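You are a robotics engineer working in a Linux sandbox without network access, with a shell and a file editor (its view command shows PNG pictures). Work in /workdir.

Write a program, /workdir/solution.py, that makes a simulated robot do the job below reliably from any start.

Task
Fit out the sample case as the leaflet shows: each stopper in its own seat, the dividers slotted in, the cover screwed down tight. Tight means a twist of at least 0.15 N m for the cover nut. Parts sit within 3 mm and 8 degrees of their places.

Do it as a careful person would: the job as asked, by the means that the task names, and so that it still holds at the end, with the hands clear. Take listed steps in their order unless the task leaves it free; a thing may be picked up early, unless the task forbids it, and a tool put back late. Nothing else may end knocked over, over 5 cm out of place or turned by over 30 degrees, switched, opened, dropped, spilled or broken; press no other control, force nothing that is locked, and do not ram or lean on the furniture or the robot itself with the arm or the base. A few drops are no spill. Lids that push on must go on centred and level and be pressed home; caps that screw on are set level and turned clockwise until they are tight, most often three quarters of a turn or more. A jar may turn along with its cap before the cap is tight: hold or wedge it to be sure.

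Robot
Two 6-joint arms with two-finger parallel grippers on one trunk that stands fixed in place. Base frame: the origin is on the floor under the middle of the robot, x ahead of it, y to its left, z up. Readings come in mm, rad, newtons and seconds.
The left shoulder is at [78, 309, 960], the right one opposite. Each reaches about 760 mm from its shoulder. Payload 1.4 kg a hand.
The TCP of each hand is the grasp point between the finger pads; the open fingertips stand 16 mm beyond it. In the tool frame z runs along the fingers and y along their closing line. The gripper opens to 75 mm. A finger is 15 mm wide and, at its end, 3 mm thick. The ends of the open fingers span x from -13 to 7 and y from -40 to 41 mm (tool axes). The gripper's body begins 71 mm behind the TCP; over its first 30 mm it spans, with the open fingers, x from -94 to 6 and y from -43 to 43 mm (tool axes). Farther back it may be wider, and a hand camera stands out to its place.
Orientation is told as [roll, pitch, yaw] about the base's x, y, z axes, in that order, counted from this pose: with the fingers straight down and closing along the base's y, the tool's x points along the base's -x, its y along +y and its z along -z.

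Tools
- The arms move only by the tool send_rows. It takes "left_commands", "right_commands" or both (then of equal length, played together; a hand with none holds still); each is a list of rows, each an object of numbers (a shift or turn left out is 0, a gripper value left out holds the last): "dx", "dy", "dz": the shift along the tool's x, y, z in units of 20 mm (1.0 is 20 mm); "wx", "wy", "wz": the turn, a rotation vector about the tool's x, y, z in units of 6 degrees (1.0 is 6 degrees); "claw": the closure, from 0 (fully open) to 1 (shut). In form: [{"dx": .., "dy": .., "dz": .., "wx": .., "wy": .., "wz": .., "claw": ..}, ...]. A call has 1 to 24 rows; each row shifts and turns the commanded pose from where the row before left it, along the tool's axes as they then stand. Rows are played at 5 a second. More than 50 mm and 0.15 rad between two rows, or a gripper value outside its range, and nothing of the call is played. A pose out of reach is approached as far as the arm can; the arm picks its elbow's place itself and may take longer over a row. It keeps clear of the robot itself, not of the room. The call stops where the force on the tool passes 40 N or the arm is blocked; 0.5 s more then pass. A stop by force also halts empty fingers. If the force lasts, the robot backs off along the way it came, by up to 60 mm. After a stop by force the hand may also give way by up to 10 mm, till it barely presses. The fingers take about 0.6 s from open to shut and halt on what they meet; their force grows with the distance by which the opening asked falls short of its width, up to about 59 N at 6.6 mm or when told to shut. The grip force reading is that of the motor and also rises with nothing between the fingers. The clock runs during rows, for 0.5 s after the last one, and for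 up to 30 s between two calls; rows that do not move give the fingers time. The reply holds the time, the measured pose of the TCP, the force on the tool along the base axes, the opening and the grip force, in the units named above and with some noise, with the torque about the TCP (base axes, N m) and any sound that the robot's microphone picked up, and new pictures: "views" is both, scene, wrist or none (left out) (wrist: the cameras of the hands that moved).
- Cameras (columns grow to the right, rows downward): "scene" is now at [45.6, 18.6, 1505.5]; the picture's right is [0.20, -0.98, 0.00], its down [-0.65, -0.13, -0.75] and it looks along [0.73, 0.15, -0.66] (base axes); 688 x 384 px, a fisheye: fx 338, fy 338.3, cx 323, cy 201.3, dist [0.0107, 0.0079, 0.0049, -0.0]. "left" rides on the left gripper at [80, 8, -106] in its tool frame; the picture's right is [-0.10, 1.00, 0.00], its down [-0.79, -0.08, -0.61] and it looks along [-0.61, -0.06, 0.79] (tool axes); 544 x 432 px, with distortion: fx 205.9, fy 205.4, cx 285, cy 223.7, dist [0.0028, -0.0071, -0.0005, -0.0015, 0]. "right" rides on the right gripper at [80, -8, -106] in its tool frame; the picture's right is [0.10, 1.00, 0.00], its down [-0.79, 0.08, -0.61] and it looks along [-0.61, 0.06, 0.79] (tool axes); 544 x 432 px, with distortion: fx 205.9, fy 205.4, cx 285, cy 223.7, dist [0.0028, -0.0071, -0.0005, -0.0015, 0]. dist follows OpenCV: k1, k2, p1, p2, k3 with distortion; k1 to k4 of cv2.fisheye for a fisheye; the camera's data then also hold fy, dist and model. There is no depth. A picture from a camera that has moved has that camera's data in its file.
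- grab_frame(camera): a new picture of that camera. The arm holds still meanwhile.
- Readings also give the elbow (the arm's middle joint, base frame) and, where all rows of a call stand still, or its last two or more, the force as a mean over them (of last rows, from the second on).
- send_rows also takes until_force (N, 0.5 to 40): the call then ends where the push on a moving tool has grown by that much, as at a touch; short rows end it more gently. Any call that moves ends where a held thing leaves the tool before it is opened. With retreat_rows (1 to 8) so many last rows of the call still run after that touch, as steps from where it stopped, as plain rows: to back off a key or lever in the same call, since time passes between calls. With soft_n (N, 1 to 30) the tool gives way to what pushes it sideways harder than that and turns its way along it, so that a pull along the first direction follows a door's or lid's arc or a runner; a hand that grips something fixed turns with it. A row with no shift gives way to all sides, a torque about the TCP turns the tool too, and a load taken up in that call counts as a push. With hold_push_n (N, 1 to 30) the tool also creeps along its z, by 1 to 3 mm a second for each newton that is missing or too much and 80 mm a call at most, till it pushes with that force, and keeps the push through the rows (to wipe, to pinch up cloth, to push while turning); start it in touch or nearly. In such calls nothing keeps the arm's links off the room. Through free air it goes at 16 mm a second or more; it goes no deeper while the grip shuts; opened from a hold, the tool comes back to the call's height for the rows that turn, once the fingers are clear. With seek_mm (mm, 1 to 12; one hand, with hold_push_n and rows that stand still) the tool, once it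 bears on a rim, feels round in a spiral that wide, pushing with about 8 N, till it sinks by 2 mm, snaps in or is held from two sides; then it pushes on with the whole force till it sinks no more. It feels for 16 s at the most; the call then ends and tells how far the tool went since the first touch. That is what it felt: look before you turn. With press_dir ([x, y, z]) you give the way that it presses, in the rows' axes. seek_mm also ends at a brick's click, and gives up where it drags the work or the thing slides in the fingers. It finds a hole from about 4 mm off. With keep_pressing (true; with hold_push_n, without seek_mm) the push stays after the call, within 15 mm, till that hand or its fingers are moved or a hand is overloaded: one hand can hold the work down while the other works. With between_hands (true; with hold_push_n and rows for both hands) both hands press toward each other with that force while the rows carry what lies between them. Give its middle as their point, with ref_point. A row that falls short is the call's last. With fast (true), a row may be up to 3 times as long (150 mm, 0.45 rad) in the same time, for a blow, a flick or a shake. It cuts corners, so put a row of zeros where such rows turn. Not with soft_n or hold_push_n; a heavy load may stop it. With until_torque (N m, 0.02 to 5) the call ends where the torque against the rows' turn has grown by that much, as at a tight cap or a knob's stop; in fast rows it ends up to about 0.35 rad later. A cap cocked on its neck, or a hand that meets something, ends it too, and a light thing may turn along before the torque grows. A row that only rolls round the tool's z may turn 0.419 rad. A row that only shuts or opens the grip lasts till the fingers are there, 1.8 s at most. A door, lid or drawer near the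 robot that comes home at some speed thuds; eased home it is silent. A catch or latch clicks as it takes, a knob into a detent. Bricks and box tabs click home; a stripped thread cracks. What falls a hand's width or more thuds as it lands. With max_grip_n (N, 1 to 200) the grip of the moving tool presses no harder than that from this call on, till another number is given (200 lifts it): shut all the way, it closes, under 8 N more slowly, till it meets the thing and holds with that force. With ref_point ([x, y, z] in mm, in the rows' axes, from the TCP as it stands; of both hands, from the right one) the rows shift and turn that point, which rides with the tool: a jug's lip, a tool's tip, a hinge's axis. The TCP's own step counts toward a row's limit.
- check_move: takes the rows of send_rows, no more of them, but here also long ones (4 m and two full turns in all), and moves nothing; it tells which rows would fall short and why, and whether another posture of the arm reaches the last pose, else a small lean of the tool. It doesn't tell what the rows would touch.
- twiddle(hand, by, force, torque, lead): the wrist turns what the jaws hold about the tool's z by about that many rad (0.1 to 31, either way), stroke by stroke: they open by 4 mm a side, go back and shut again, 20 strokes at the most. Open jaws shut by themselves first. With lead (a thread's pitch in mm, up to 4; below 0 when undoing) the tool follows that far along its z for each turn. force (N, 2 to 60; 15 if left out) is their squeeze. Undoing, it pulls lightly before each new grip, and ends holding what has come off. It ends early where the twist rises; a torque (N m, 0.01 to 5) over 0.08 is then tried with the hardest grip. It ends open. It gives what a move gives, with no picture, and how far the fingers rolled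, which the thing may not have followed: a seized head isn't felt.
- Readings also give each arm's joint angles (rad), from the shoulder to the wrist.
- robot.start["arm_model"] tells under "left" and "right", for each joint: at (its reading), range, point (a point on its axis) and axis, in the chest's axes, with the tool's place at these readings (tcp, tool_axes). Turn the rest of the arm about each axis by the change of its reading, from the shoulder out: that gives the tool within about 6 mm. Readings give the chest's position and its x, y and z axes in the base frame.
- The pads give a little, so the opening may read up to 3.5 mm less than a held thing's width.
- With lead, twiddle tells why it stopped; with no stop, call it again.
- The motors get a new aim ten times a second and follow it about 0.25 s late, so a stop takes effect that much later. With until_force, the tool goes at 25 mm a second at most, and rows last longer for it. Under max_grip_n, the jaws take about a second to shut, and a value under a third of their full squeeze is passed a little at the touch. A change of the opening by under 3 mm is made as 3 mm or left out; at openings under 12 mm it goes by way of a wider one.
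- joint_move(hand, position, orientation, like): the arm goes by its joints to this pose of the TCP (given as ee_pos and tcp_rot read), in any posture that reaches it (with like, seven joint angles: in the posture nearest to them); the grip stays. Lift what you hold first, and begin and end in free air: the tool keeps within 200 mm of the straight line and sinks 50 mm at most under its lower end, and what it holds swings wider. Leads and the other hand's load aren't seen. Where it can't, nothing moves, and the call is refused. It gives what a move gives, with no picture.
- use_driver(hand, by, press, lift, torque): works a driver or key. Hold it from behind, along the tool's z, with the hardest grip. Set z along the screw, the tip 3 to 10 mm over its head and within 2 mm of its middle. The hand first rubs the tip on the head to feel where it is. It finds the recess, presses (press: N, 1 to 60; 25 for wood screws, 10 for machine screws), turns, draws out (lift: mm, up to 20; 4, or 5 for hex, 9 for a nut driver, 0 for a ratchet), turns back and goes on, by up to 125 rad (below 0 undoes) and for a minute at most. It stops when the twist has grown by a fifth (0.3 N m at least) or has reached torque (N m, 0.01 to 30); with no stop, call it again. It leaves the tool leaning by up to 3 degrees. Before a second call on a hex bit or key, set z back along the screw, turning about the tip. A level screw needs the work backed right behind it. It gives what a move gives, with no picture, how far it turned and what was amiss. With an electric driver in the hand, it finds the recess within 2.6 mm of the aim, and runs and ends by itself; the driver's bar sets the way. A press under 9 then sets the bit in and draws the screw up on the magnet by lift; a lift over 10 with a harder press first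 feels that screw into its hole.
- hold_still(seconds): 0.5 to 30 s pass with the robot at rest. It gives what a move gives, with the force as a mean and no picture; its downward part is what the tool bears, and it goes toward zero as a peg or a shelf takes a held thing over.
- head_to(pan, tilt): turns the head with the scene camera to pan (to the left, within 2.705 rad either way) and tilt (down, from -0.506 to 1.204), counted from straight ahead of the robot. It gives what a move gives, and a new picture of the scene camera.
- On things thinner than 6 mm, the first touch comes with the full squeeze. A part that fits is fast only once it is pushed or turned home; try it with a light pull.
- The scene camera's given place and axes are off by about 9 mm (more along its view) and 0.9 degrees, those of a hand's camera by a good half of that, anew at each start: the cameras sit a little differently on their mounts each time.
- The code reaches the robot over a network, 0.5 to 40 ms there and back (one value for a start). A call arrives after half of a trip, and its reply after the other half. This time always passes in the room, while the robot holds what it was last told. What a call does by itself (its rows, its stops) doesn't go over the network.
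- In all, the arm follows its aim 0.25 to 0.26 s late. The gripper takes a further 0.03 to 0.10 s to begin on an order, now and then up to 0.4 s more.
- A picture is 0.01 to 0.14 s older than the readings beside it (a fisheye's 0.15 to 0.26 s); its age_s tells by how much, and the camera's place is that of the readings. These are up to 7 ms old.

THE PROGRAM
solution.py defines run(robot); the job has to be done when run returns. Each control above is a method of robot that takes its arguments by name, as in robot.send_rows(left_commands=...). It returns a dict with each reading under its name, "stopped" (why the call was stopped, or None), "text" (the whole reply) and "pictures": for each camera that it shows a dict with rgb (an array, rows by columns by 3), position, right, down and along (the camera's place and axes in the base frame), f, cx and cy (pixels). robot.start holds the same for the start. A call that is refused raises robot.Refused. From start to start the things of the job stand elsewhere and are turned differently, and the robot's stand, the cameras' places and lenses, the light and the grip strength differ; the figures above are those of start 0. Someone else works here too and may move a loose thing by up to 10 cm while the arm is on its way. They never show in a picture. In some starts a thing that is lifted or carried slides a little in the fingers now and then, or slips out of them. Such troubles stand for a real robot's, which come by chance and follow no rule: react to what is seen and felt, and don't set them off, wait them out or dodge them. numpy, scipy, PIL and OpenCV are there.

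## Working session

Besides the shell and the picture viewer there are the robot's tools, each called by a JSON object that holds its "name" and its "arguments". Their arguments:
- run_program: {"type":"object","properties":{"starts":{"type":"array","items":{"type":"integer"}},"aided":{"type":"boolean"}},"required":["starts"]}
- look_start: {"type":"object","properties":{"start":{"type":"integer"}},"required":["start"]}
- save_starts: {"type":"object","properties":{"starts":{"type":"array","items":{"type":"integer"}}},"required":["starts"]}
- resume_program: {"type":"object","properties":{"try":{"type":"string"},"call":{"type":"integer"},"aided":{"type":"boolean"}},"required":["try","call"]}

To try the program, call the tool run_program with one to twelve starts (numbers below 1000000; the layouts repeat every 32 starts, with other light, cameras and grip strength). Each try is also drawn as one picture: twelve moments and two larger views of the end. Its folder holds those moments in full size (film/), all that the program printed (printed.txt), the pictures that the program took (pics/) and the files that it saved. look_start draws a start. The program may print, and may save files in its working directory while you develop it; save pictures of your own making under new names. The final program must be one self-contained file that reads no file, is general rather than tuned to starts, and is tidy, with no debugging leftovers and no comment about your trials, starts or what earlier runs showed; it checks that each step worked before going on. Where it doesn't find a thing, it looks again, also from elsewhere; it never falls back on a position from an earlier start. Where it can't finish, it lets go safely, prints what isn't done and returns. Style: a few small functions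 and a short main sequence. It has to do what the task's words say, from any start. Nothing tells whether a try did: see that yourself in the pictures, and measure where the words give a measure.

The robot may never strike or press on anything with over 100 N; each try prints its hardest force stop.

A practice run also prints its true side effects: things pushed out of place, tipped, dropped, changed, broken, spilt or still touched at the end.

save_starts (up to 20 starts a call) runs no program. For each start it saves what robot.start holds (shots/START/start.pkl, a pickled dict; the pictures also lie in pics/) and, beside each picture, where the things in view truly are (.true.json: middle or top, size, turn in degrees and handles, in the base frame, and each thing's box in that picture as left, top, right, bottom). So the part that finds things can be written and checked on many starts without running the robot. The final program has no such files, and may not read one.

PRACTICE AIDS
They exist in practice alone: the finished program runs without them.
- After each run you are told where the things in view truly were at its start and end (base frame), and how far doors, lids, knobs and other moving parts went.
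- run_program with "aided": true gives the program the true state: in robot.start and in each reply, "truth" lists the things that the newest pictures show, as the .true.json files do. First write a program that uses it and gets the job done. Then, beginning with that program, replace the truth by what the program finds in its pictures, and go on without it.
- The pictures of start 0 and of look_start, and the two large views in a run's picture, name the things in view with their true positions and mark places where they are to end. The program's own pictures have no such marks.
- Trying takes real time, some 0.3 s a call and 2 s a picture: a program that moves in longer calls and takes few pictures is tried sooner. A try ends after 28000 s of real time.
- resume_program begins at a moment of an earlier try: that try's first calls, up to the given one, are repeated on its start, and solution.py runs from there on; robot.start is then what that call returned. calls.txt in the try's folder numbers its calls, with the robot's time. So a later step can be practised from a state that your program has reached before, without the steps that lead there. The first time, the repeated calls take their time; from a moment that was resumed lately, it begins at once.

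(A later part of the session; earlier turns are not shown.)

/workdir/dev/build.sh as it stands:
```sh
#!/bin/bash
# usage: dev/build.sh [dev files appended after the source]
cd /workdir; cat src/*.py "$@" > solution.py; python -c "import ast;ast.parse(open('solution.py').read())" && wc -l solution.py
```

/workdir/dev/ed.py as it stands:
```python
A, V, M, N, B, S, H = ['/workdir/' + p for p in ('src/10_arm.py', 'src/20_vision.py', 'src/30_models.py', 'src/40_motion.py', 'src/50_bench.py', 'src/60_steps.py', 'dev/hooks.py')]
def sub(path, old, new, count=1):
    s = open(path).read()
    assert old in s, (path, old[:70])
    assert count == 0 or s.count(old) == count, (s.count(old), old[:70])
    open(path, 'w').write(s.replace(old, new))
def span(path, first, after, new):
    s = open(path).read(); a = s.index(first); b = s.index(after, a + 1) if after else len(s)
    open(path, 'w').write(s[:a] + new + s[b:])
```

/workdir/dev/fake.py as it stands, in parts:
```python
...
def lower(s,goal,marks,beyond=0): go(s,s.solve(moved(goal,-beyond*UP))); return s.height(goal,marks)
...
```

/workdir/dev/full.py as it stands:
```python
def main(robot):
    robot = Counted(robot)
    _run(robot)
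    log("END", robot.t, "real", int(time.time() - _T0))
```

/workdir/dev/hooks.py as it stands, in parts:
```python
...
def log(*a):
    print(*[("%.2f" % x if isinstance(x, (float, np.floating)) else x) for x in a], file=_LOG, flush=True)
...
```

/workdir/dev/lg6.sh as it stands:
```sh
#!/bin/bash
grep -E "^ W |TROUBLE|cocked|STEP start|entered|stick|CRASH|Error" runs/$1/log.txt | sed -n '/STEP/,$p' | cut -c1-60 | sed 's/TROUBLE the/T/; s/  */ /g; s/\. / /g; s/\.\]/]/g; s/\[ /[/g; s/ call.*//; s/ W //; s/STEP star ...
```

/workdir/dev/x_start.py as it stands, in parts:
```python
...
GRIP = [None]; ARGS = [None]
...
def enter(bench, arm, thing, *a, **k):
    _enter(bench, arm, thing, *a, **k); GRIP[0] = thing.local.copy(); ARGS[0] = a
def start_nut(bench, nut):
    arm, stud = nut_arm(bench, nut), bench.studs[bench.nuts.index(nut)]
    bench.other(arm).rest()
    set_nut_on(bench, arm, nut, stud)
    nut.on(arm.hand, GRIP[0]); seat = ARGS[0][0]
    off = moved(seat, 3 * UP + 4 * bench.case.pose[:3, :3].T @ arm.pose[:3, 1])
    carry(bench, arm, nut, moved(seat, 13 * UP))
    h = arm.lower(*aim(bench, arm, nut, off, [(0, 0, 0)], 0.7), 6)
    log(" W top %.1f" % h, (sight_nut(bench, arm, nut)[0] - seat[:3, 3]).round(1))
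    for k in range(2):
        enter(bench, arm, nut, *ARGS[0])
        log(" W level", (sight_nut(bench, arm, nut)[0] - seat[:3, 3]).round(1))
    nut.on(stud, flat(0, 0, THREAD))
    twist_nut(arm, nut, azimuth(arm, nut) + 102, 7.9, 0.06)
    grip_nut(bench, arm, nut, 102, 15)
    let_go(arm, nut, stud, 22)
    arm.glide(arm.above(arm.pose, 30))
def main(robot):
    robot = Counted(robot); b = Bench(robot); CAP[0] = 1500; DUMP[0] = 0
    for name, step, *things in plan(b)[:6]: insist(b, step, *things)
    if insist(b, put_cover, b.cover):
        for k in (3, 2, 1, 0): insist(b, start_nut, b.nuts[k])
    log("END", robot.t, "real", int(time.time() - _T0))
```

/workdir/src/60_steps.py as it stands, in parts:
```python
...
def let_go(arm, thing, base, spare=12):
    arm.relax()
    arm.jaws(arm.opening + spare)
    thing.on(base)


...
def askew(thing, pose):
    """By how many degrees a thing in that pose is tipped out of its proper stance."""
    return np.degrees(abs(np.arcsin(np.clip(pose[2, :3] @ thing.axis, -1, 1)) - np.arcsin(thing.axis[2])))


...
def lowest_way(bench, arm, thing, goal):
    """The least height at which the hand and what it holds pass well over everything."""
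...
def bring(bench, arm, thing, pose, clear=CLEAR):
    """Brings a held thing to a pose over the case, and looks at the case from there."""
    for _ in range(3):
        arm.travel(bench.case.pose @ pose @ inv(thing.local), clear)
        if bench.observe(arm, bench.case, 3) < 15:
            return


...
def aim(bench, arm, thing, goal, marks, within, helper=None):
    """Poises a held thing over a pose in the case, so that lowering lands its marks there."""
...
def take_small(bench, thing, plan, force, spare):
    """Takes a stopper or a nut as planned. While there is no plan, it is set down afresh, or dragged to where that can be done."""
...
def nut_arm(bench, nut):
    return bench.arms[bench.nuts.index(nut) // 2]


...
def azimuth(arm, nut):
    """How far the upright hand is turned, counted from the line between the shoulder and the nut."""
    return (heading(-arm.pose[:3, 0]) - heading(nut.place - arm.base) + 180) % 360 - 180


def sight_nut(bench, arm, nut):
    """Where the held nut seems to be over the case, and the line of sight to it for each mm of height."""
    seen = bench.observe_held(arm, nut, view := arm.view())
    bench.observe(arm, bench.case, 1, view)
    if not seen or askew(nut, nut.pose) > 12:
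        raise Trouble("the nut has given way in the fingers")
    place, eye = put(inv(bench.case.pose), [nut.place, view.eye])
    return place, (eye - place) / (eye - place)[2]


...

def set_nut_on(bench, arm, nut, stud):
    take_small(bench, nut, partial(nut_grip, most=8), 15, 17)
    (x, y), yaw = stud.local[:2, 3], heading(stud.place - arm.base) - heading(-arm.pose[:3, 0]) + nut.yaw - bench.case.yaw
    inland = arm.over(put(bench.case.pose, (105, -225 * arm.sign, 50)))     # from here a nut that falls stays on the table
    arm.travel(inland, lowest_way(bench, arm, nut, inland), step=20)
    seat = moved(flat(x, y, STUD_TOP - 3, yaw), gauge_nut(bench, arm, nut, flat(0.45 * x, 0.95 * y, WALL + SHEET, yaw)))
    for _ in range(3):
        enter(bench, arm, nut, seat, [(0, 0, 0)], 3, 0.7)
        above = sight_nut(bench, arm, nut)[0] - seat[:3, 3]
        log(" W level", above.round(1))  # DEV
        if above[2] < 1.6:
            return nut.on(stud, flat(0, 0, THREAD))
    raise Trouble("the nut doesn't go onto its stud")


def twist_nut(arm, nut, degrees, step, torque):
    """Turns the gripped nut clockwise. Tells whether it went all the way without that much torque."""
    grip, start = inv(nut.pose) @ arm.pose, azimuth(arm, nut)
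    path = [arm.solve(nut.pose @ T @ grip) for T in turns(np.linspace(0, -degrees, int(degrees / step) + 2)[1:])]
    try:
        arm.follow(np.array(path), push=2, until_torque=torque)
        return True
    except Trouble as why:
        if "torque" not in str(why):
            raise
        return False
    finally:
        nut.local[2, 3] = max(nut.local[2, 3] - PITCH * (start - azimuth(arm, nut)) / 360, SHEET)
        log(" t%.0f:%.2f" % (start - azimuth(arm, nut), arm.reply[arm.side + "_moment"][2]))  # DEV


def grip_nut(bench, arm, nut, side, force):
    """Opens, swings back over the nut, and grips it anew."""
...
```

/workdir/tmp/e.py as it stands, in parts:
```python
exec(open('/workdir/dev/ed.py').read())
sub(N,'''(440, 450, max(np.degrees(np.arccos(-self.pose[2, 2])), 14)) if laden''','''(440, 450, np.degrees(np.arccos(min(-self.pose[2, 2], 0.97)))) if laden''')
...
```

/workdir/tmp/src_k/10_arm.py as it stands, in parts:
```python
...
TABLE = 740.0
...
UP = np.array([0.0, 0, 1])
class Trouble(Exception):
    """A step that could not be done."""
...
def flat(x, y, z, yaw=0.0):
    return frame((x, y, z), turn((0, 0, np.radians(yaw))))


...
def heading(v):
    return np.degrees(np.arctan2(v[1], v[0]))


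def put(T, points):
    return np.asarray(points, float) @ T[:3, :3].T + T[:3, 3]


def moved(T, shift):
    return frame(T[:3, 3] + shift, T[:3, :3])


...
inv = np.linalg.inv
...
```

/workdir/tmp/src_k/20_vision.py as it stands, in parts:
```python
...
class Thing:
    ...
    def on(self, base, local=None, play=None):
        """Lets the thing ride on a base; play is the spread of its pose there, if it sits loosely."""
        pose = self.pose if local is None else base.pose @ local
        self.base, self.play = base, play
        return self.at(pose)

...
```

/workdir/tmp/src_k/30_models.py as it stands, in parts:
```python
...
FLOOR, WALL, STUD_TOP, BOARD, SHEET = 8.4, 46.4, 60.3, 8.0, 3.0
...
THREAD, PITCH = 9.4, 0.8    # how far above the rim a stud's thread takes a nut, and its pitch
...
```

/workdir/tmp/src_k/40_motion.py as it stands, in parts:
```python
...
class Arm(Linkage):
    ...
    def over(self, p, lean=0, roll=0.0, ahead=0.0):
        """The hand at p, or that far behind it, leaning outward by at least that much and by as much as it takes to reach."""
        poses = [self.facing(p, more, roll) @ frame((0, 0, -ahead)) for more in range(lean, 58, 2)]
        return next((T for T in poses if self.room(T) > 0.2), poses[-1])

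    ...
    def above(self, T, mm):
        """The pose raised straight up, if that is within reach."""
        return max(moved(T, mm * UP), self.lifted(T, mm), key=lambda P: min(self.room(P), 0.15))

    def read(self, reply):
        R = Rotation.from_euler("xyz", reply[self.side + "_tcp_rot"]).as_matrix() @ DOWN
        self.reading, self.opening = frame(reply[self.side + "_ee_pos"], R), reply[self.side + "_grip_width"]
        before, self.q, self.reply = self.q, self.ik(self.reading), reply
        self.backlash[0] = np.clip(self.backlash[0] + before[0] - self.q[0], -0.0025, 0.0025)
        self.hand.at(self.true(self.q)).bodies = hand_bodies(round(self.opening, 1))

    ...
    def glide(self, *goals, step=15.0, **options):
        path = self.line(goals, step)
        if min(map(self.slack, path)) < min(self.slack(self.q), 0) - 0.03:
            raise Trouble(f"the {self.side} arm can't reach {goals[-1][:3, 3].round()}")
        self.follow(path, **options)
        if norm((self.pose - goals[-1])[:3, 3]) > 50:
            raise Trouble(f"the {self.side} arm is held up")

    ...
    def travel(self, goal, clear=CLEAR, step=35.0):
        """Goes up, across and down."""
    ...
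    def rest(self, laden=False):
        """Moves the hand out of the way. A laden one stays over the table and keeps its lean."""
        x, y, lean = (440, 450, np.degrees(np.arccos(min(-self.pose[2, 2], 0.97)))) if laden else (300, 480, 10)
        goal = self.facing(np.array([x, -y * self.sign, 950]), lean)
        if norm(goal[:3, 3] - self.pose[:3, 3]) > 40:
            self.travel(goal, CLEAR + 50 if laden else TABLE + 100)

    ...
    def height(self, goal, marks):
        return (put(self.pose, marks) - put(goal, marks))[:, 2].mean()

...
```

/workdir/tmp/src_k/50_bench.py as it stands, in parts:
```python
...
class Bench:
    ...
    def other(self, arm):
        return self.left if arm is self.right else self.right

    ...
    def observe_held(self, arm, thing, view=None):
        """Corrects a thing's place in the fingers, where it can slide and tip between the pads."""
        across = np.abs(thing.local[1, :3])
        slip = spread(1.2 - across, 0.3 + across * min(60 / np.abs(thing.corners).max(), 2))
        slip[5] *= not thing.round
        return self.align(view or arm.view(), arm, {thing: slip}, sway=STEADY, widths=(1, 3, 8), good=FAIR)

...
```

{"name": "run_program", "arguments": {"starts": [29,11,39,30,33,57], "aided": true}}

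```text
start 29: the program ran to its end; ended at 803 s after 648 calls; force stops 1, the hardest at 40 N; side effects: none; picture: runs/062_start29/film.png
truly, at the start (base frame, mm): sample case middle [587.0, -11.0, 770.0], turned -90.0 degrees; long wine cork middle [459.0, -409.0, 760.0], turned -84.0 degrees; natural wine cork middle [444.0, -257.0, 760.0], turned -84.0 degrees; fat sparkling cork middle [464.0, -460.0, 763.0], turned -84.0 degrees; dark granule cork middle [449.0, -307.0, 759.0], turned -84.0 degrees; short wine cork middle [454.0, -358.0, 759.0], turned -84.0 degrees; plastic-top stopper middle [526.0, -351.0, 764.0], turned -84.0 degrees; wood-top stopper middle [536.0, -453.0, 765.0], turned -84.0 degrees; jar bung middle [516.0, -250.0, 760.0], turned -84.0 degrees; metal-top stopper middle [521.0, -300.0, 764.0], turned -84.0 degrees; tapered flask cork middle [531.0, -402.0, 764.0], turned -84.0 degrees; long divider middle [750.0, -16.0, 766.0], turned -85.0 degrees; short divider middle [644.0, -293.0, 766.0], turned -90.0 degrees; short divider middle [680.0, -293.0, 766.0], turned -90.0 degrees; short divider middle [716.0, -293.0, 766.0], turned -90.0 degrees; short divider middle [752.0, -293.0, 766.0], turned -90.0 degrees
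truly, at the end (base frame, mm): sample case middle [443.0, -5.0, 770.0], turned -89.0 degrees; long wine cork middle [459.0, -409.0, 760.0], turned -84.0 degrees; natural wine cork middle [444.0, -257.0, 760.0], turned -84.0 degrees; fat sparkling cork middle [464.0, -460.0, 763.0], turned -84.0 degrees; dark granule cork middle [449.0, -307.0, 759.0], turned -84.0 degrees; short wine cork middle [454.0, -358.0, 759.0], turned -84.0 degrees; plastic-top stopper middle [526.0, -351.0, 764.0], turned -84.0 degrees; wood-top stopper middle [536.0, -453.0, 765.0], turned -84.0 degrees; jar bung middle [516.0, -250.0, 760.0], turned -84.0 degrees; metal-top stopper middle [521.0, -300.0, 764.0], turned -84.0 degrees; tapered flask cork middle [531.0, -402.0, 764.0], turned -84.0 degrees; long divider middle [750.0, -16.0, 766.0], turned -85.0 degrees; short divider middle [644.0, -293.0, 766.0], turned -90.0 degrees; short divider middle [680.0, -293.0, 766.0], turned -90.0 degrees; short divider middle [716.0, -293.0, 766.0], turned -90.0 degrees; short divider middle [752.0, -293.0, 766.0], turned -90.0 degrees
Trouble: the right arm was stopped: stopped in row 2 (right hand): the force on the tool passed its limit at 40 N (the readings are from after the stop); the commanded pose is now the measured one.

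start 11: the program ran to its end; ended at 1577 s after 1175 calls; force stops 0; side effects: show nut on the floor; picture: runs/062_start11/film.png
truly, at the start (base frame, mm): sample case middle [597.0, -14.0, 770.0], turned -92.0 degrees; long wine cork middle [463.0, -380.0, 760.0], turned -94.0 degrees; natural wine cork middle [473.0, -227.0, 760.0], turned -94.0 degrees; fat sparkling cork middle [460.0, -431.0, 763.0], turned -94.0 degrees; dark granule cork middle [470.0, -278.0, 759.0], turned -94.0 degrees; short wine cork middle [467.0, -329.0, 759.0], turned -94.0 degrees; plastic-top stopper middle [539.0, -333.0, 764.0], turned -94.0 degrees; wood-top stopper middle [532.0, -435.0, 765.0], turned -94.0 degrees; jar bung middle [545.0, -232.0, 760.0], turned -94.0 degrees; metal-top stopper middle [542.0, -283.0, 764.0], turned -94.0 degrees; tapered flask cork middle [535.0, -384.0, 764.0], turned -94.0 degrees; long divider middle [740.0, 32.0, 766.0], turned -88.0 degrees; short divider middle [638.0, -309.0, 766.0], turned -116.0 degrees; short divider middle [670.0, -325.0, 766.0], turned -116.0 degrees; short divider middle [702.0, -341.0, 766.0], turned -116.0 degrees; short divider middle [735.0, -356.0, 766.0], turned -116.0 degrees
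truly, at the end (base frame, mm): sample case middle [437.0, 13.0, 770.0], turned -89.0 degrees; long wine cork middle [463.0, -380.0, 761.0], turned -94.0 degrees; natural wine cork middle [473.0, -227.0, 760.0], turned -94.0 degrees; dark granule cork middle [470.0, -278.0, 760.0], turned -94.0 degrees; short wine cork middle [467.0, -329.0, 759.0], turned -94.0 degrees; plastic-top stopper middle [539.0, -333.0, 764.0], turned -94.0 degrees; jar bung middle [545.0, -232.0, 760.0], turned -94.0 degrees; metal-top stopper middle [542.0, -283.0, 764.0], turned -94.0 degrees; tapered flask cork middle [535.0, -384.0, 764.0], turned -94.0 degrees; long divider middle [740.0, 32.0, 766.0], turned -88.0 degrees; short divider middle [638.0, -309.0, 766.0], turned -116.0 degrees; short divider middle [670.0, -325.0, 766.0], turned -116.0 degrees; short divider middle [702.0, -341.0, 766.0], turned -116.0 degrees; short divider middle [735.0, -356.0, 766.0], turned -116.0 degrees; case cover middle [436.0, 13.0, 799.0], turned -89.0 degrees; cover nut middle [428.0, 429.0, 746.0], turned -53.0 degrees
Trouble: the cover nut isn't where it was.
Trouble: the cover doesn't go into its place.
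Trouble: the nut isn't level on its stud.
Trouble: the cover nut isn't to be seen.
Trouble: the cover nut isn't to be seen.
Trouble: the cover nut isn't to be seen.
Trouble: the cover nut isn't to be seen.
CRASH

start 39: the program ran to its end; ended at 1714 s after 1150 calls; force stops 0; side effects: show case on the floor; show cover on the floor; show nut on the floor; show nut is still touched; picture: runs/062_start39/film.png
truly, at the start (base frame, mm): sample case middle [566.0, 14.0, 770.0], turned -93.0 degrees; long wine cork middle [477.0, -414.0, 760.0], turned -99.0 degrees; natural wine cork middle [501.0, -263.0, 760.0], turned -99.0 degrees; fat sparkling cork middle [470.0, -465.0, 763.0], turned -99.0 degrees; dark granule cork middle [493.0, -313.0, 759.0], turned -99.0 degrees; short wine cork middle [485.0, -364.0, 759.0], turned -99.0 degrees; plastic-top stopper middle [556.0, -375.0, 764.0], turned -99.0 degrees; wood-top stopper middle [541.0, -476.0, 765.0], turned -99.0 degrees; jar bung middle [572.0, -274.0, 760.0], turned -99.0 degrees; metal-top stopper middle [564.0, -324.0, 764.0], turned -99.0 degrees; tapered flask cork middle [549.0, -425.0, 764.0], turned -99.0 degrees; long divider middle [723.0, 39.0, 766.0], turned -96.0 degrees; short divider middle [709.0, -335.0, 766.0], turned -72.0 degrees; short divider middle [743.0, -324.0, 766.0], turned -72.0 degrees; short divider middle [778.0, -313.0, 766.0], turned -72.0 degrees; short divider middle [812.0, -301.0, 766.0], turned -72.0 degrees
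truly, at the end (base frame, mm): sample case middle [80.0, -567.0, 78.0], turned -103.0 degrees; long wine cork middle [477.0, -414.0, 760.0], turned -99.0 degrees; natural wine cork middle [501.0, -263.0, 760.0], turned -99.0 degrees; fat sparkling cork middle [470.0, -465.0, 763.0], turned -99.0 degrees; dark granule cork middle [493.0, -313.0, 759.0], turned -99.0 degrees; short wine cork middle [485.0, -364.0, 759.0], turned -99.0 degrees; plastic-top stopper middle [556.0, -375.0, 764.0], turned -99.0 degrees; wood-top stopper middle [541.0, -476.0, 765.0], turned -99.0 degrees; jar bung middle [572.0, -274.0, 760.0], turned -99.0 degrees; metal-top stopper middle [564.0, -324.0, 764.0], turned -99.0 degrees; tapered flask cork middle [549.0, -425.0, 764.0], turned -99.0 degrees; long divider middle [723.0, 39.0, 766.0], turned -96.0 degrees; short divider middle [709.0, -335.0, 766.0], turned -72.0 degrees; short divider middle [743.0, -324.0, 766.0], turned -72.0 degrees; short divider middle [778.0, -313.0, 766.0], turned -72.0 degrees; short divider middle [812.0, -301.0, 766.0], turned -72.0 degrees
Trouble: the right arm can't reach [ 495. -150.  807.].
Trouble: the right arm was stopped: stopped in row 13 (right hand): the held thing left the tool; the commanded pose is now the measured one.
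The cover nut has fallen out of the fingers.
Trouble: the cover nut isn't to be seen.
Trouble: the cover nut isn't to be seen.
Trouble: the cover nut isn't to be seen.
Trouble: the cover nut isn't to be seen.
Trouble: the cover nut isn't to be seen.
Trouble: the cover nut isn't to be seen.
Trouble: the case isn't where it was.
Trouble: the case isn't where it was.
Trouble: the case isn't where it was.
Trouble: the case isn't where it was.
CRASH

start 30: the program ran to its end; ended at 687 s after 540 calls; force stops 0; side effects: none; picture: runs/062_start30/film.png
truly, at the start (base frame, mm): sample case middle [582.0, 1.0, 770.0], turned -95.0 degrees; long wine cork middle [458.0, -391.0, 760.0], turned -84.0 degrees; natural wine cork middle [441.0, -239.0, 760.0], turned -84.0 degrees; fat sparkling cork middle [464.0, -442.0, 763.0], turned -84.0 degrees; dark granule cork middle [447.0, -290.0, 759.0], turned -84.0 degrees; short wine cork middle [452.0, -341.0, 759.0], turned -84.0 degrees; plastic-top stopper middle [524.0, -332.0, 764.0], turned -84.0 degrees; wood-top stopper middle [535.0, -434.0, 765.0], turned -84.0 degrees; jar bung middle [512.0, -231.0, 760.0], turned -84.0 degrees; metal-top stopper middle [518.0, -282.0, 764.0], turned -84.0 degrees; tapered flask cork middle [530.0, -383.0, 764.0], turned -84.0 degrees; long divider middle [709.0, 10.0, 766.0], turned -90.0 degrees; short divider middle [626.0, -283.0, 766.0], turned -75.0 degrees; short divider middle [661.0, -274.0, 766.0], turned -75.0 degrees; short divider middle [695.0, -265.0, 766.0], turned -75.0 degrees; short divider middle [730.0, -255.0, 766.0], turned -75.0 degrees
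truly, at the end (base frame, mm): sample case middle [429.0, 5.0, 770.0], turned -91.0 degrees; long wine cork middle [458.0, -391.0, 760.0], turned -84.0 degrees; natural wine cork middle [441.0, -239.0, 760.0], turned -84.0 degrees; fat sparkling cork middle [464.0, -442.0, 763.0], turned -84.0 degrees; dark granule cork middle [447.0, -290.0, 759.0], turned -84.0 degrees; short wine cork middle [452.0, -341.0, 759.0], turned -84.0 degrees; plastic-top stopper middle [524.0, -332.0, 764.0], turned -84.0 degrees; wood-top stopper middle [535.0, -434.0, 765.0], turned -84.0 degrees; jar bung middle [512.0, -231.0, 760.0], turned -84.0 degrees; metal-top stopper middle [518.0, -282.0, 764.0], turned -84.0 degrees; tapered flask cork middle [530.0, -383.0, 764.0], turned -84.0 degrees; long divider middle [709.0, 10.0, 766.0], turned -90.0 degrees; short divider middle [626.0, -283.0, 766.0], turned -75.0 degrees; short divider middle [661.0, -274.0, 766.0], turned -75.0 degrees; short divider middle [695.0, -265.0, 766.0], turned -75.0 degrees; short divider middle [730.0, -255.0, 766.0], turned -75.0 degrees

start 33: the program ran to its end; ended at 775 s after 616 calls; force stops 0; side effects: none; picture: runs/062_start33/film.png
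truly, at the start (base frame, mm): sample case middle [584.0, -11.0, 770.0], turned -97.0 degrees; long wine cork middle [466.0, -424.0, 760.0], turned -80.0 degrees; natural wine cork middle [440.0, -273.0, 760.0], turned -80.0 degrees; fat sparkling cork middle [475.0, -474.0, 763.0], turned -80.0 degrees; dark granule cork middle [448.0, -324.0, 759.0], turned -80.0 degrees; short wine cork middle [457.0, -374.0, 759.0], turned -80.0 degrees; plastic-top stopper middle [528.0, -361.0, 764.0], turned -80.0 degrees; wood-top stopper middle [546.0, -462.0, 765.0], turned -80.0 degrees; jar bung middle [510.0, -261.0, 760.0], turned -80.0 degrees; metal-top stopper middle [519.0, -311.0, 764.0], turned -80.0 degrees; tapered flask cork middle [537.0, -412.0, 764.0], turned -80.0 degrees; long divider middle [739.0, 5.0, 766.0], turned -88.0 degrees; short divider middle [653.0, -319.0, 766.0], turned -66.0 degrees; short divider middle [686.0, -305.0, 766.0], turned -66.0 degrees; short divider middle [719.0, -290.0, 766.0], turned -66.0 degrees; short divider middle [751.0, -275.0, 766.0], turned -66.0 degrees
truly, at the end (base frame, mm): sample case middle [441.0, -16.0, 770.0], turned -92.0 degrees; long wine cork middle [466.0, -424.0, 761.0], turned -80.0 degrees; natural wine cork middle [439.0, -273.0, 760.0], turned -82.0 degrees; fat sparkling cork middle [475.0, -474.0, 763.0], turned -80.0 degrees; dark granule cork middle [449.0, -324.0, 760.0], turned -79.0 degrees; short wine cork middle [457.0, -374.0, 759.0], turned -80.0 degrees; plastic-top stopper middle [528.0, -361.0, 764.0], turned -80.0 degrees; wood-top stopper middle [546.0, -462.0, 765.0], turned -80.0 degrees; jar bung middle [511.0, -261.0, 760.0], turned -80.0 degrees; metal-top stopper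 middle [519.0, -311.0, 764.0], turned -80.0 degrees; tapered flask cork middle [537.0, -412.0, 764.0], turned -80.0 degrees; long divider middle [739.0, 5.0, 766.0], turned -88.0 degrees; short divider middle [653.0, -319.0, 766.0], turned -66.0 degrees; short divider middle [686.0, -305.0, 766.0], turned -66.0 degrees; short divider middle [719.0, -290.0, 766.0], turned -66.0 degrees; short divider middle [751.0, -275.0, 766.0], turned -66.0 degrees
Trouble: the cover nut isn't where it was.
Trouble: the right arm was stopped: stopped in row 16 (right hand): the held thing left the tool; the commanded pose is now the measured one.
The cover nut has fallen out of the fingers.

start 57: the program ran to its end; ended at 1310 s after 966 calls; force stops 0; side effects: none; picture: runs/062_start57/film.png
truly, at the start (base frame, mm): sample case middle [594.0, -5.0, 770.0], turned -84.0 degrees; long wine cork middle [446.0, -413.0, 760.0], turned -98.0 degrees; natural wine cork middle [466.0, -262.0, 760.0], turned -98.0 degrees; fat sparkling cork middle [439.0, -464.0, 763.0], turned -98.0 degrees; dark granule cork middle [460.0, -312.0, 759.0], turned -98.0 degrees; short wine cork middle [453.0, -363.0, 759.0], turned -98.0 degrees; plastic-top stopper middle [524.0, -372.0, 764.0], turned -98.0 degrees; wood-top stopper middle [511.0, -473.0, 765.0], turned -98.0 degrees; jar bung middle [538.0, -271.0, 760.0], turned -98.0 degrees; metal-top stopper middle [531.0, -322.0, 764.0], turned -98.0 degrees; tapered flask cork middle [517.0, -423.0, 764.0], turned -98.0 degrees; long divider middle [748.0, 0.0, 766.0], turned -94.0 degrees; short divider middle [657.0, -272.0, 766.0], turned -80.0 degrees; short divider middle [693.0, -266.0, 766.0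], turned -80.0 degrees; short divider middle [728.0, -260.0, 766.0], turned -80.0 degrees; short divider middle [764.0, -254.0, 766.0], turned -80.0 degrees
truly, at the end (base frame, mm): sample case middle [414.0, 15.0, 770.0], turned -92.0 degrees; long wine cork middle [446.0, -413.0, 760.0], turned -98.0 degrees; natural wine cork middle [466.0, -262.0, 760.0], turned -98.0 degrees; fat sparkling cork middle [439.0, -464.0, 763.0], turned -98.0 degrees; dark granule cork middle [460.0, -312.0, 759.0], turned -98.0 degrees; short wine cork middle [453.0, -363.0, 759.0], turned -98.0 degrees; plastic-top stopper middle [524.0, -372.0, 764.0], turned -98.0 degrees; wood-top stopper middle [511.0, -473.0, 765.0], turned -98.0 degrees; jar bung middle [538.0, -271.0, 760.0], turned -98.0 degrees; metal-top stopper middle [531.0, -322.0, 764.0], turned -98.0 degrees; tapered flask cork middle [517.0, -423.0, 764.0], turned -98.0 degrees; long divider middle [748.0, 0.0, 766.0], turned -94.0 degrees; short divider middle [657.0, -272.0, 766.0], turned -80.0 degrees; short divider middle [693.0, -266.0, 766.0], turned -80.0 degrees; short divider middle [728.0, -260.0, 766.0], turned -80.0 degrees; short divider middle [764.0, -254.0, 766.0], turned -80.0 degrees
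Trouble: the nut isn't level on its stud.
Trouble: the cover nut can't be set straight.
```

```bash
cd /workdir; for s in 29 11 39 30 33 57; do echo "== $s"; dev/lg6.sh 062_start$s | sed 's/level //g; s/|T cover nut isn.t to be seen [0-9.]*//g' | awk '/^e /{printf " %s",$0; next}{printf "\n%s",$0}' | cut -c1-420; done
```

```text
== 29


S 368.40|gauge [0.3 0.2 -0.6] 0.36 e -3.59|[1.3 -0.1 -1.3]|top -1.5 [-1.4 3.4 2.4] e -4.80|[1.2 -0.2 -1.1] e -2.58|[1.3 -0.1 -1.3]
S 459.50|gauge [-0.4 -0.2 0.6] 0.22 e -2.26|[-0.6 -0.3 1.1]|top -2.9 [-1.9 3.7 1.1] e -3.65|[0.9 -0.2 -2.4] e -6.18|[0.5 -0.2 -2.1]
S 618.50|gauge [-0.6 0.4 1.2] 0.56 e -4.80|[0.7 -0.7 -0.5]|top -1.9 [1.5 3.6 1.2] e -2.50|[-0.6 0.9 1.2] e -6.26|[1 -0.8 -2.5]
S 702.80|gauge [0.1 -0 -0.1] 0.50 e -2.95|[-0.1 -0.8 0.5]|top -2 [1.6 3.8 1.8] e -3.32|[0.4 -0.1 -2.1] e -2.20|[-2.1 0.8 1.4]
== 11


S 764.10|gauge [0.7 0.4 -1.3] 0.28 e -4.59|[0.8 -0.1 -0.4]|top -0.5 [-1.2 3 3 ] e -3.86|[0.8 -0.2 -0.3] e -3.74|[0.7 -0.1 0.1]
S 871.20|gauge [0.4 0.2 -0.7] 0.09 e -3.79|[-0.9 -0.4 0 ]|top -2.6 [-1.4 3.8 1.3] e -2.16|[0.4 -0.6 -3.1] e -6.65|[0 -1.1 -3.1]
S 1013.10|gauge [-1.2 0.7 1.9] 0.82 e -4.83|[1.4 -0.7 -0.9]|top -1.5 [1.4 3.5 2 ] e -1.83 e -1.72 e -1.71 e -5.63|[2.1 -0.7 -2.4] e -1.88 e -2.36|[-0.6 1.7 0.9]|T nut isn't on its stud 1136.40|CRASH Traceback (most recent| if time.time() - _T0 > CAP[0]: raise RuntimeError('time |RuntimeError: time cap
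== 39


S 334.30|gauge [-0.5 -0.2 0.8] 0.08 e -1.41|[-0.5 -0.6 2.4] e -4.24|[0.8 0.2 -0.3]|top -0.3 [-1.5 3.3 3.3] e -4.00|[1.2 0.4 -0.8] e -4.39|[1.1 0.2 -0.4]
S 432.90|gauge [1.3 0.5 -2 ] 0.27 e -4.85|[0.4 0.5 -1.1]|top -0.4 [-0.7 3.9 3.5] e -3.93|[-0.4 0.3 0.1] e -5.98|T right arm can't reach [495 -150 807] 629.10|T right arm was stopped: stopped in row 13 (right 
S 1399.50|T case isn't where it was 1425.10|T case isn't where it was 1519.70|T case isn't where it was 1612.90|T case isn't where it was 1705.10|CRASH le "solution.py", line 2103, in free_hands| if time.time() - _T0 > CAP[0]: raise RuntimeError('time |RuntimeError: time cap
== 30


S 328.20|gauge [-0.6 -0.4 0.9] 0.69 e -4.57|[1 0.8 -0.5]|top -0.8 [-1.2 4.3 3.1] e -4.20|[1.3 0.7 -0.8] e -4.69|[1.3 0.6 -1 ]
S 418.20|gauge [0.1 0.1 -0.2] 0.27 e -5.19|[0.6 -0.3 -0.7]|top -0.8 [-1.7 3.8 2.8] e -4.64|[0.6 -0.3 -0.6] e -4.45|[0.6 -0.2 -0.4]
S 495.20|gauge [-0.1 0.1 0.2] 0.72 e -4.58|[0.9 -0.3 -0.8]|top -1.1 [2.3 3.4 2.5] e -5.08|[1 -0.3 -1.5] e -5.40|[0.8 -0.2 -1.5]
S 587.50|gauge [-0.2 0.1 0.4] 0.53 e -3.25|[0.7 0.1 -2.2]|top -2 [0.5 3.8 1.6] e -5.61|[0.5 0.1 -2.3] e -4.15|[0.7 0 -2.8]
== 33


S 387.10|gauge [1.1 0.6 -2.3] 1.61 e -4.20|[-0.9 -0.6 -0.6]|top -0.7 [-1.6 3.1 2.5] e -4.28|[-1 -0.8 -0.8] e -5.48|[-0.5 -0.7 -2 ]
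S 481.90|gauge [-0.9 -0.4 1.8] 0.65 e -3.79|[0.7 -0.6 -1.1]|top -3.1 [-2 3.5 0.7] e -3.55|[0.4 -0.4 -2.7] e -5.64|[0.2 -0.6 -2.3]
S 572.50|gauge [-0.9 0.6 1.6] 0.80 e -5.13|[1.4 -0.5 -1.1]|top -1.3 [1.6 3.9 2.5] e -5.06|[1.2 -0.4 -1.2] e -1.78 e -2.14 e -5.65|[1.3 -0.2 -2 ]
S 679.60|gauge [-0.2 0.1 0.3] 0.36 e -4.08|[0.4 0.2 -1.7]|top -2.3 [1.4 3.3 1.6] e -3.13|[0.1 0.6 -1.9] e -3.92|[0.2 0.2 -2.7]
== 57


S 331.70|gauge [-0.2 -0.1 0.3] 0.95 e -4.73|[1.4 0.2 -1.2]|top -0.3 [-1.2 3.8 2.9] e -4.65|[1.7 -0.3 -1.5] e -4.62|[1.6 -0.2 -1.2]
S 433.00|gauge [0.1 0 -0.2] 0.48 e -3.22|[0.3 -0.3 -2.5]|top -1.4 [-1.1 4.1 1.9] e -2.90|[0.1 -0.1 -2.9] e -5.28|[0.1 0.1 -3.3]
S 522.90|gauge [-0.4 0.2 0.6] 0.97 e -5.56|[0.7 -0.4 -2.4]|top -1.9 [0.8 4.3 1.1] e -2.62|[-1.3 1.1 0.5] e -3.21|[-1.5 0.3 -0.1]|T nut isn't on its stud 607.90|T cover nut can't be set straight 1015.30|gauge [-1.7 0.8 2.7] 1.37 e -5.80|[1.9 -0.7 -3.1]|top -1.9 [1 4.6 1.6] e -1.85|[-0.8 0.2 1.5] e -1.72|[-1.2 0.4 1.7]
S 1206.90|gauge [0.1 -0 -0.1] 1.34 e -3.51|[0.5 -0.6 -1.6]|top -0.6 [1.9 3.8 2.9] e -1.95|[0.2 -0.7 -1.4] e -2.12|[0.5 -0.7 -1.8]
```

```bash
cd /workdir; grep -n -B14 -A16 "can't reach" runs/062_start39/log.txt | grep -v "      m " | cut -c1-130 | head -40; grep -n -B12 "passed its limit" runs/062_start29/log.txt | grep -v "      m " | cut -c1-130 | head -12
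```

```text
896-    nudge [  -0.     87.21 -223.54  146.88    0.      0.  ] [  1.83  11.37 -22.15  14.81   0.88   0.82]
897-   poise 0.90 2.10 h -7.5
898-    nudge [  -0.     75.84 -201.39  132.07   -0.      0.  ] [ 0.13 -6.23 12.79 -8.55  0.01  0.13]
899-   poise 1.13 2.24 h -7.7
900-    nudge [  -0.     82.07 -214.18  140.62   -0.      0.  ] [ -2.38  26.46 -52.74  31.26  -0.    -0.39]
901-   poise 1.14 1.92 h -7.5
902-    nudge [  -0.     55.61 -161.44  109.36   -0.      0.  ] [ 2.26 -3.03  6.14 -3.09  0.97  0.26]
903-   poise 1.01 1.93 h -7.5
904-    nudge [  -0.     58.64 -167.58  112.45   -1.5     0.  ] [-0.36 -1.42  2.87 -1.46  0.04 -0.36]
905-   poise 0.95 1.93 h -7.5
906-    nudge [  -0.     60.06 -170.45  113.9    -1.54    0.  ] [ -0.2   13.38 -25.69  14.3   -0.99  -0.2 ]
907-   poise 1.11 1.84 h -7.7
908-    nudge [  -0.     46.68 -144.76   99.61   -0.      0.  ] [  0.18  14.36 -29.31  16.95  -0.04   0.17]
909- entered -5.98
910:TROUBLE the right arm can't reach [ 495. -150.  807.] 629.10
911-  HEARD 636.40 heard: thud, thud
912-  HEARD 636.40 stopped in row 13 (right hand): the held thing left the tool; the commanded pose is now the measured one
913- WHY stopped in row 13 (right hand): the held thing left the tool; the commanded pose is now the measured one -0.03
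914-TROUBLE the right arm was stopped: stopped in row 13 (right hand): the held thing left the tool; the commanded pose is now the
915-  spot case [-0.23 -0.24 -0.24]
917-  [183] fit case 0.01 n=160
919-  [184] fit case 0.04 n=158
921-  [185] fit case 0.01 n=165
923-  [186] fit case 0.04 n=164
925-  [187] fit case 0.02 n=163
205-    nudge [ 0.   19.07  0.   -7.44 -0.   -7.98] [  0.79  23.49 -29.55   4.21   1.33 -13.2 ]
206-   poise 3.31 0.45 h 4.5
207-    nudge [ 0.   11.3   0.   11.8  -0.    5.63] [ 1.22  8.64  4.13 16.18 -1.74  8.18]
208-   poise 2.31 1.32 h 0.6
209-    nudge [ 0.    0.    0.   -7.64  5.08 -0.  ] [  0.48  -0.27  -2.3  -10.46   0.62   0.49]
210-   poise 1.70 0.60 h 0.6
211-    nudge [ 0.    1.97  0.    4.63  5.8  -0.  ] [ -1.04   4.09 -18.22  14.99   5.    -1.04]
212-   poise 1.10 1.05 h 3.2
213-    nudge [ 0.    7.57  0.    3.91  0.   -0.  ] [ -0.74  19.89 -20.74  13.85   0.39  -0.75]
214-   poise 1.71 1.26 h -0.9
215-    nudge [ 0.   -0.    0.    6.13  0.    0.  ] [ -0.53  -0.65 -28.03  19.63   0.75   1.48]
216-   poise 2.19 1.61 h 5.9
```

```bash
cd /workdir; n=$(grep -n "passed its limit" runs/062_start29/log.txt | head -1 | cut -d: -f1); sed -n "$((n-42)),$((n+2))p" runs/062_start29/log.txt | grep -v "      m " | cut -c1-120 | sed 's/  */ /g'
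```

```text
 nudge [ 0. -4.79 0. 7.62 -2.54 -0. ] [ 2.19 -1.84 -3.61 9.62 -2.68 1.18]
 poise 0.97 0.53 h -0.4
 [065] fit cover nut 0.89 n=41
 gripped 24.50 [-0.16 0.08 1.25]
 [066] fit cover nut 0.86 n=32
 down [-0.02 -0. -1. ] 0.62 38.00
STEP park_nut cover nut 134.60 call 84 real 110
 bare 59.96 [490. 484. 740.]
 [067] fit cover nut 0.91 n=33
 [068] fit cover nut 0.92 n=38
 poise 4.06 1.02 h 7.9
 nudge [ 0. 16.77 0. -11.26 -11.79 -7.05] [ -2.27 16.37 2.67 -15.83 -16.13 -8.04]
 poise 0.99 0.73 h -0.6
 [069] fit cover nut 0.95 n=40
 gripped 24.50 [-0.3 0.28 0.95]
 [070] fit cover nut 0.94 n=32
 down [ 0.03 0. -1. ] 1.33 54.00
STEP park_nut cover nut 166.00 call 106 real 136
 bare 55.94 [ 406. -544. 740.]
 [071] fit cover nut 0.89 n=36
 [072] fit cover nut 0.84 n=41
 poise 2.15 0.94 h 8.8
 nudge [ 0. 19.07 0. -7.44 -0. -7.98] [ 0.79 23.49 -29.55 4.21 1.33 -13.2 ]
 poise 3.31 0.45 h 4.5
 nudge [ 0. 11.3 0. 11.8 -0. 5.63] [ 1.22 8.64 4.13 16.18 -1.74 8.18]
 poise 2.31 1.32 h 0.6
 nudge [ 0. 0. 0. -7.64 5.08 -0. ] [ 0.48 -0.27 -2.3 -10.46 0.62 0.49]
 poise 1.70 0.60 h 0.6
 nudge [ 0. 1.97 0. 4.63 5.8 -0. ] [ -1.04 4.09 -18.22 14.99 5. -1.04]
 poise 1.10 1.05 h 3.2
 nudge [ 0. 7.57 0. 3.91 0. -0. ] [ -0.74 19.89 -20.74 13.85 0.39 -0.75]
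 poise 1.71 1.26 h -0.9
 nudge [ 0. -0. 0. 6.13 0. 0. ] [ -0.53 -0.65 -28.03 19.63 0.75 1.48]
 poise 2.19 1.61 h 5.9
 WHY stopped in row 2 (right hand): the force on the tool passed its limit at 40 N (the readings are from after the 0.00
TROUBLE the right arm was stopped: stopped in row 2 (right hand): the force on the tool passed its limit at 40 N (the re
 spot case [0.41 0.24 0.23]
```

```bash
cd /workdir; python - <<'E'
import re,glob
for f in sorted(glob.glob('runs/062_start*/log.txt')):
    rows=[];cur=None
    for l in open(f):
        v=[float(x) for x in re.findall(r'-?\d+\.\d*',l)]
        if l.startswith(' W gauge'): cur=dict(s=[],v=[],top=None); rows.append(cur)
        elif cur is None: continue
        elif l.startswith(' seated'): cur['s'].append([v[2],None])
        elif l.startswith(' W level'): cur['s'][-1][1]=v[2]
        elif l.startswith(' W top'): cur['top']=(v[0]+3,v[3])
    print(f[9:16],' | '.join(' '.join('%.1f/%s'%(a-c['top'][0],'%.1f'%(b-c['top'][1]) if b is not None else '-') for a,b in c['s']) for c in rows if c['top']))
E
```

```text
start11 -3.2/-3.4 -2.6/-3.3 -2.3/-2.9 | -0.8/-1.3 -3.0/-4.4 -3.6/-4.4 | -2.2/-2.9 0.1/- 0.2/- 0.3/- -3.9/-4.4 0.0/- -0.3/-1.1
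start29 -3.7/-3.7 -2.3/-3.5 -2.7/-3.7 | 0.7/0.0 -2.9/-3.5 -2.8/-3.2 | -2.2/-1.7 0.3/0.0 -3.7/-3.7 | -0.8/-1.3 -3.3/-3.9 -0.2/-0.4
start30 -3.2/-3.6 -2.6/-3.9 -3.3/-4.1 | -3.7/-3.5 -3.3/-3.4 -2.7/-3.2 | -2.6/-3.3 -3.4/-4.0 -3.4/-4.0 | -3.3/-3.8 -3.5/-3.9 -3.8/-4.4
start33 -2.7/-3.1 -2.8/-3.3 -3.9/-4.5 | -1.2/-1.8 -2.4/-3.4 -1.9/-3.0 | -2.6/-3.6 -2.6/-3.7 0.6/- 0.3/- -3.2/-4.5 | -2.2/-3.3 -3.0/-3.5 -3.5/-4.3
start39 -1.2/-0.9 -3.6/-3.6 -3.2/-4.1 -3.5/-3.7 | -4.5/-4.6 -3.4/-3.4
start57 -4.2/-4.1 -4.3/-4.4 -4.2/-4.1 | -4.1/-4.4 -4.8/-4.8 -4.8/-5.2 | -3.4/-3.5 -0.4/-0.6 -1.2/-1.2 | -3.5/-4.7 0.3/-0.1 0.4/0.1 | -4.0/-4.5 -3.9/-4.3 -4.0/-4.7
```

```bash
cd /workdir; python - <<'E'
exec(open('dev/ed.py').read())
span(S,'def sight_nut(','def twist_nut(','''def set_nut_on(bench, arm, nut, stud):
    """Feels the stud's top with the nut held off centre, and then lowers the nut well past that height."""
    take_small(bench, nut, partial(nut_grip, most=8), 15, 17)
    yaw = heading(stud.place - arm.base) - heading(-arm.pose[:3, 0]) + nut.yaw - bench.case.yaw
    top = flat(*stud.local[:2, 3], STUD_TOP, yaw)
    back, aside = (top @ inv(nut.local))[:3, :2].T
    inland = arm.over(put(bench.case.pose, (105, -225 * arm.sign, 50)))     # from here a nut that falls stays on the table
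    arm.travel(inland, lowest_way(bench, arm, nut, inland), step=20)
    bring(bench, arm, nut, moved(top, 14 * UP + 4.5 * aside), TABLE + 95)
    felt = arm.lower(*aim(bench, arm, nut, moved(top, 4.5 * aside), [(0, 0, 0)], 0.7), 6)
    log(" W felt", felt)  # DEV
    seat = moved(top, (felt - 3.6) * UP - 0.8 * back)       # lowering draws the hand back a little
    enter(bench, arm, nut, seat, [(0, 0, 0)], 4, 0.7)
    if not bench.observe_held(arm, nut) or askew(nut, nut.pose) > 12 or nut.place[2] > TABLE + STUD_TOP + felt - 0.8:
        log(" cocked", nut.match, askew(nut, nut.pose), put(inv(stud.pose), nut.place))  # DEV
        raise Trouble("the nut has given way in the fingers")
    log(" W level", (put(inv(stud.pose), nut.place) - (STUD_TOP - WALL + felt) * UP).round(1))  # DEV
    nut.on(stud, flat(0, 0, THREAD))


''')
span('/workdir/dev/x_start.py','def start_nut(','def main(','''def start_nut(bench, nut):
    arm, stud = nut_arm(bench, nut), bench.studs[bench.nuts.index(nut)]
    bench.other(arm).rest()
    if nut.base is not stud:
        set_nut_on(bench, arm, nut, stud)
        twist_nut(arm, nut, azimuth(arm, nut) + 102, 7.9, 0.06)
        log(" W t", put(inv(stud.pose), (arm.pose @ GRIP[0])[:3, 3])[:2].round(1))
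    grip_nut(bench, arm, nut, 102, 15)
    let_go(arm, nut, stud, 22)
    arm.glide(arm.above(arm.pose, 30))
''')
E
dev/build.sh dev/hooks.py dev/full.py; export OMP_NUM_THREADS=1; timeout 500 python dev/fake.py 1 29 2>&1 | tail -5 | cut -c1-300; dev/build.sh dev/hooks.py dev/x_start.py; grep -E "entered|seated|TROUBLE|fit cover " runs/062_start11/log.txt | grep -v "cover nut" | head -64 | cut -c1-50 | sed 's/  */ /g; s/fit cover//' | tr '\n' '|'
```

```text
2252 solution.py
29 
2270 solution.py
 [037]  0.58 n=63| [038]  0.91 n=63| [103]  0.85 n=114| [104]  0.91 n=118| [105]  0.89 n=119| [106]  0.86 n=98| [107]  0.95 n=98| [109]  0.79 n=78| [111]  0.81 n=84| entered 3.24| [113]  0.83 n=84| [115]  0.84 n=82| entered 3.17| [117]  0.76 n=67| [119]  0.82 n=83| [121]  0.83 n=84| [123]  0.81 n=84| entered -10.24| seated [ 1.42 -0.07 2.66]| [125]  0.81 n=76| [127]  0.83 n=89| [129]  0.84 n=84| [131]  0.84 n=86| entered 1.70| [133]  0.82 n=85| [136]  0.76 n=85| [138]  0.78 n=83| [140]  0.83 n=84| entered -4.96| seated [2.26 0.27 8.53]| [142]  0.58 n=83| [143]  0.83 n=85| [145]  0.81 n=86| entered 1.12| [147]  0.77 n=62| [149]  0.82 n=84| [151]  0.83 n=76| entered 2.07| [153]  0.77 n=86| [155]  0.82 n=89| entered 1.28| [157]  0.76 n=63| [159]  0.78 n=82| entered 1.28|TROUBLE the cover doesn't go into its place 534.90| [160]  0.04 n=111| [161]  0.22 n=110| [162]  0.93 n=100| [171]  0.58 n=422| [172]  0.59 n=422| [173]  0.59 n=422| [174]  0.58 n=422| [175]  0.59 n=422| [176]  0.59 n=422| [177]  0.58 n=422| [178]  0.58 n=421| [179]  0.59 n=422| [180]  0.59 n=421| [181]  0.57 n=421| [182]  0.60 n=422| [190]  0.74 n=418| [191]  0.74 n=418| [192]  0.75 n=418| [193]  0.74 n=418|
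```

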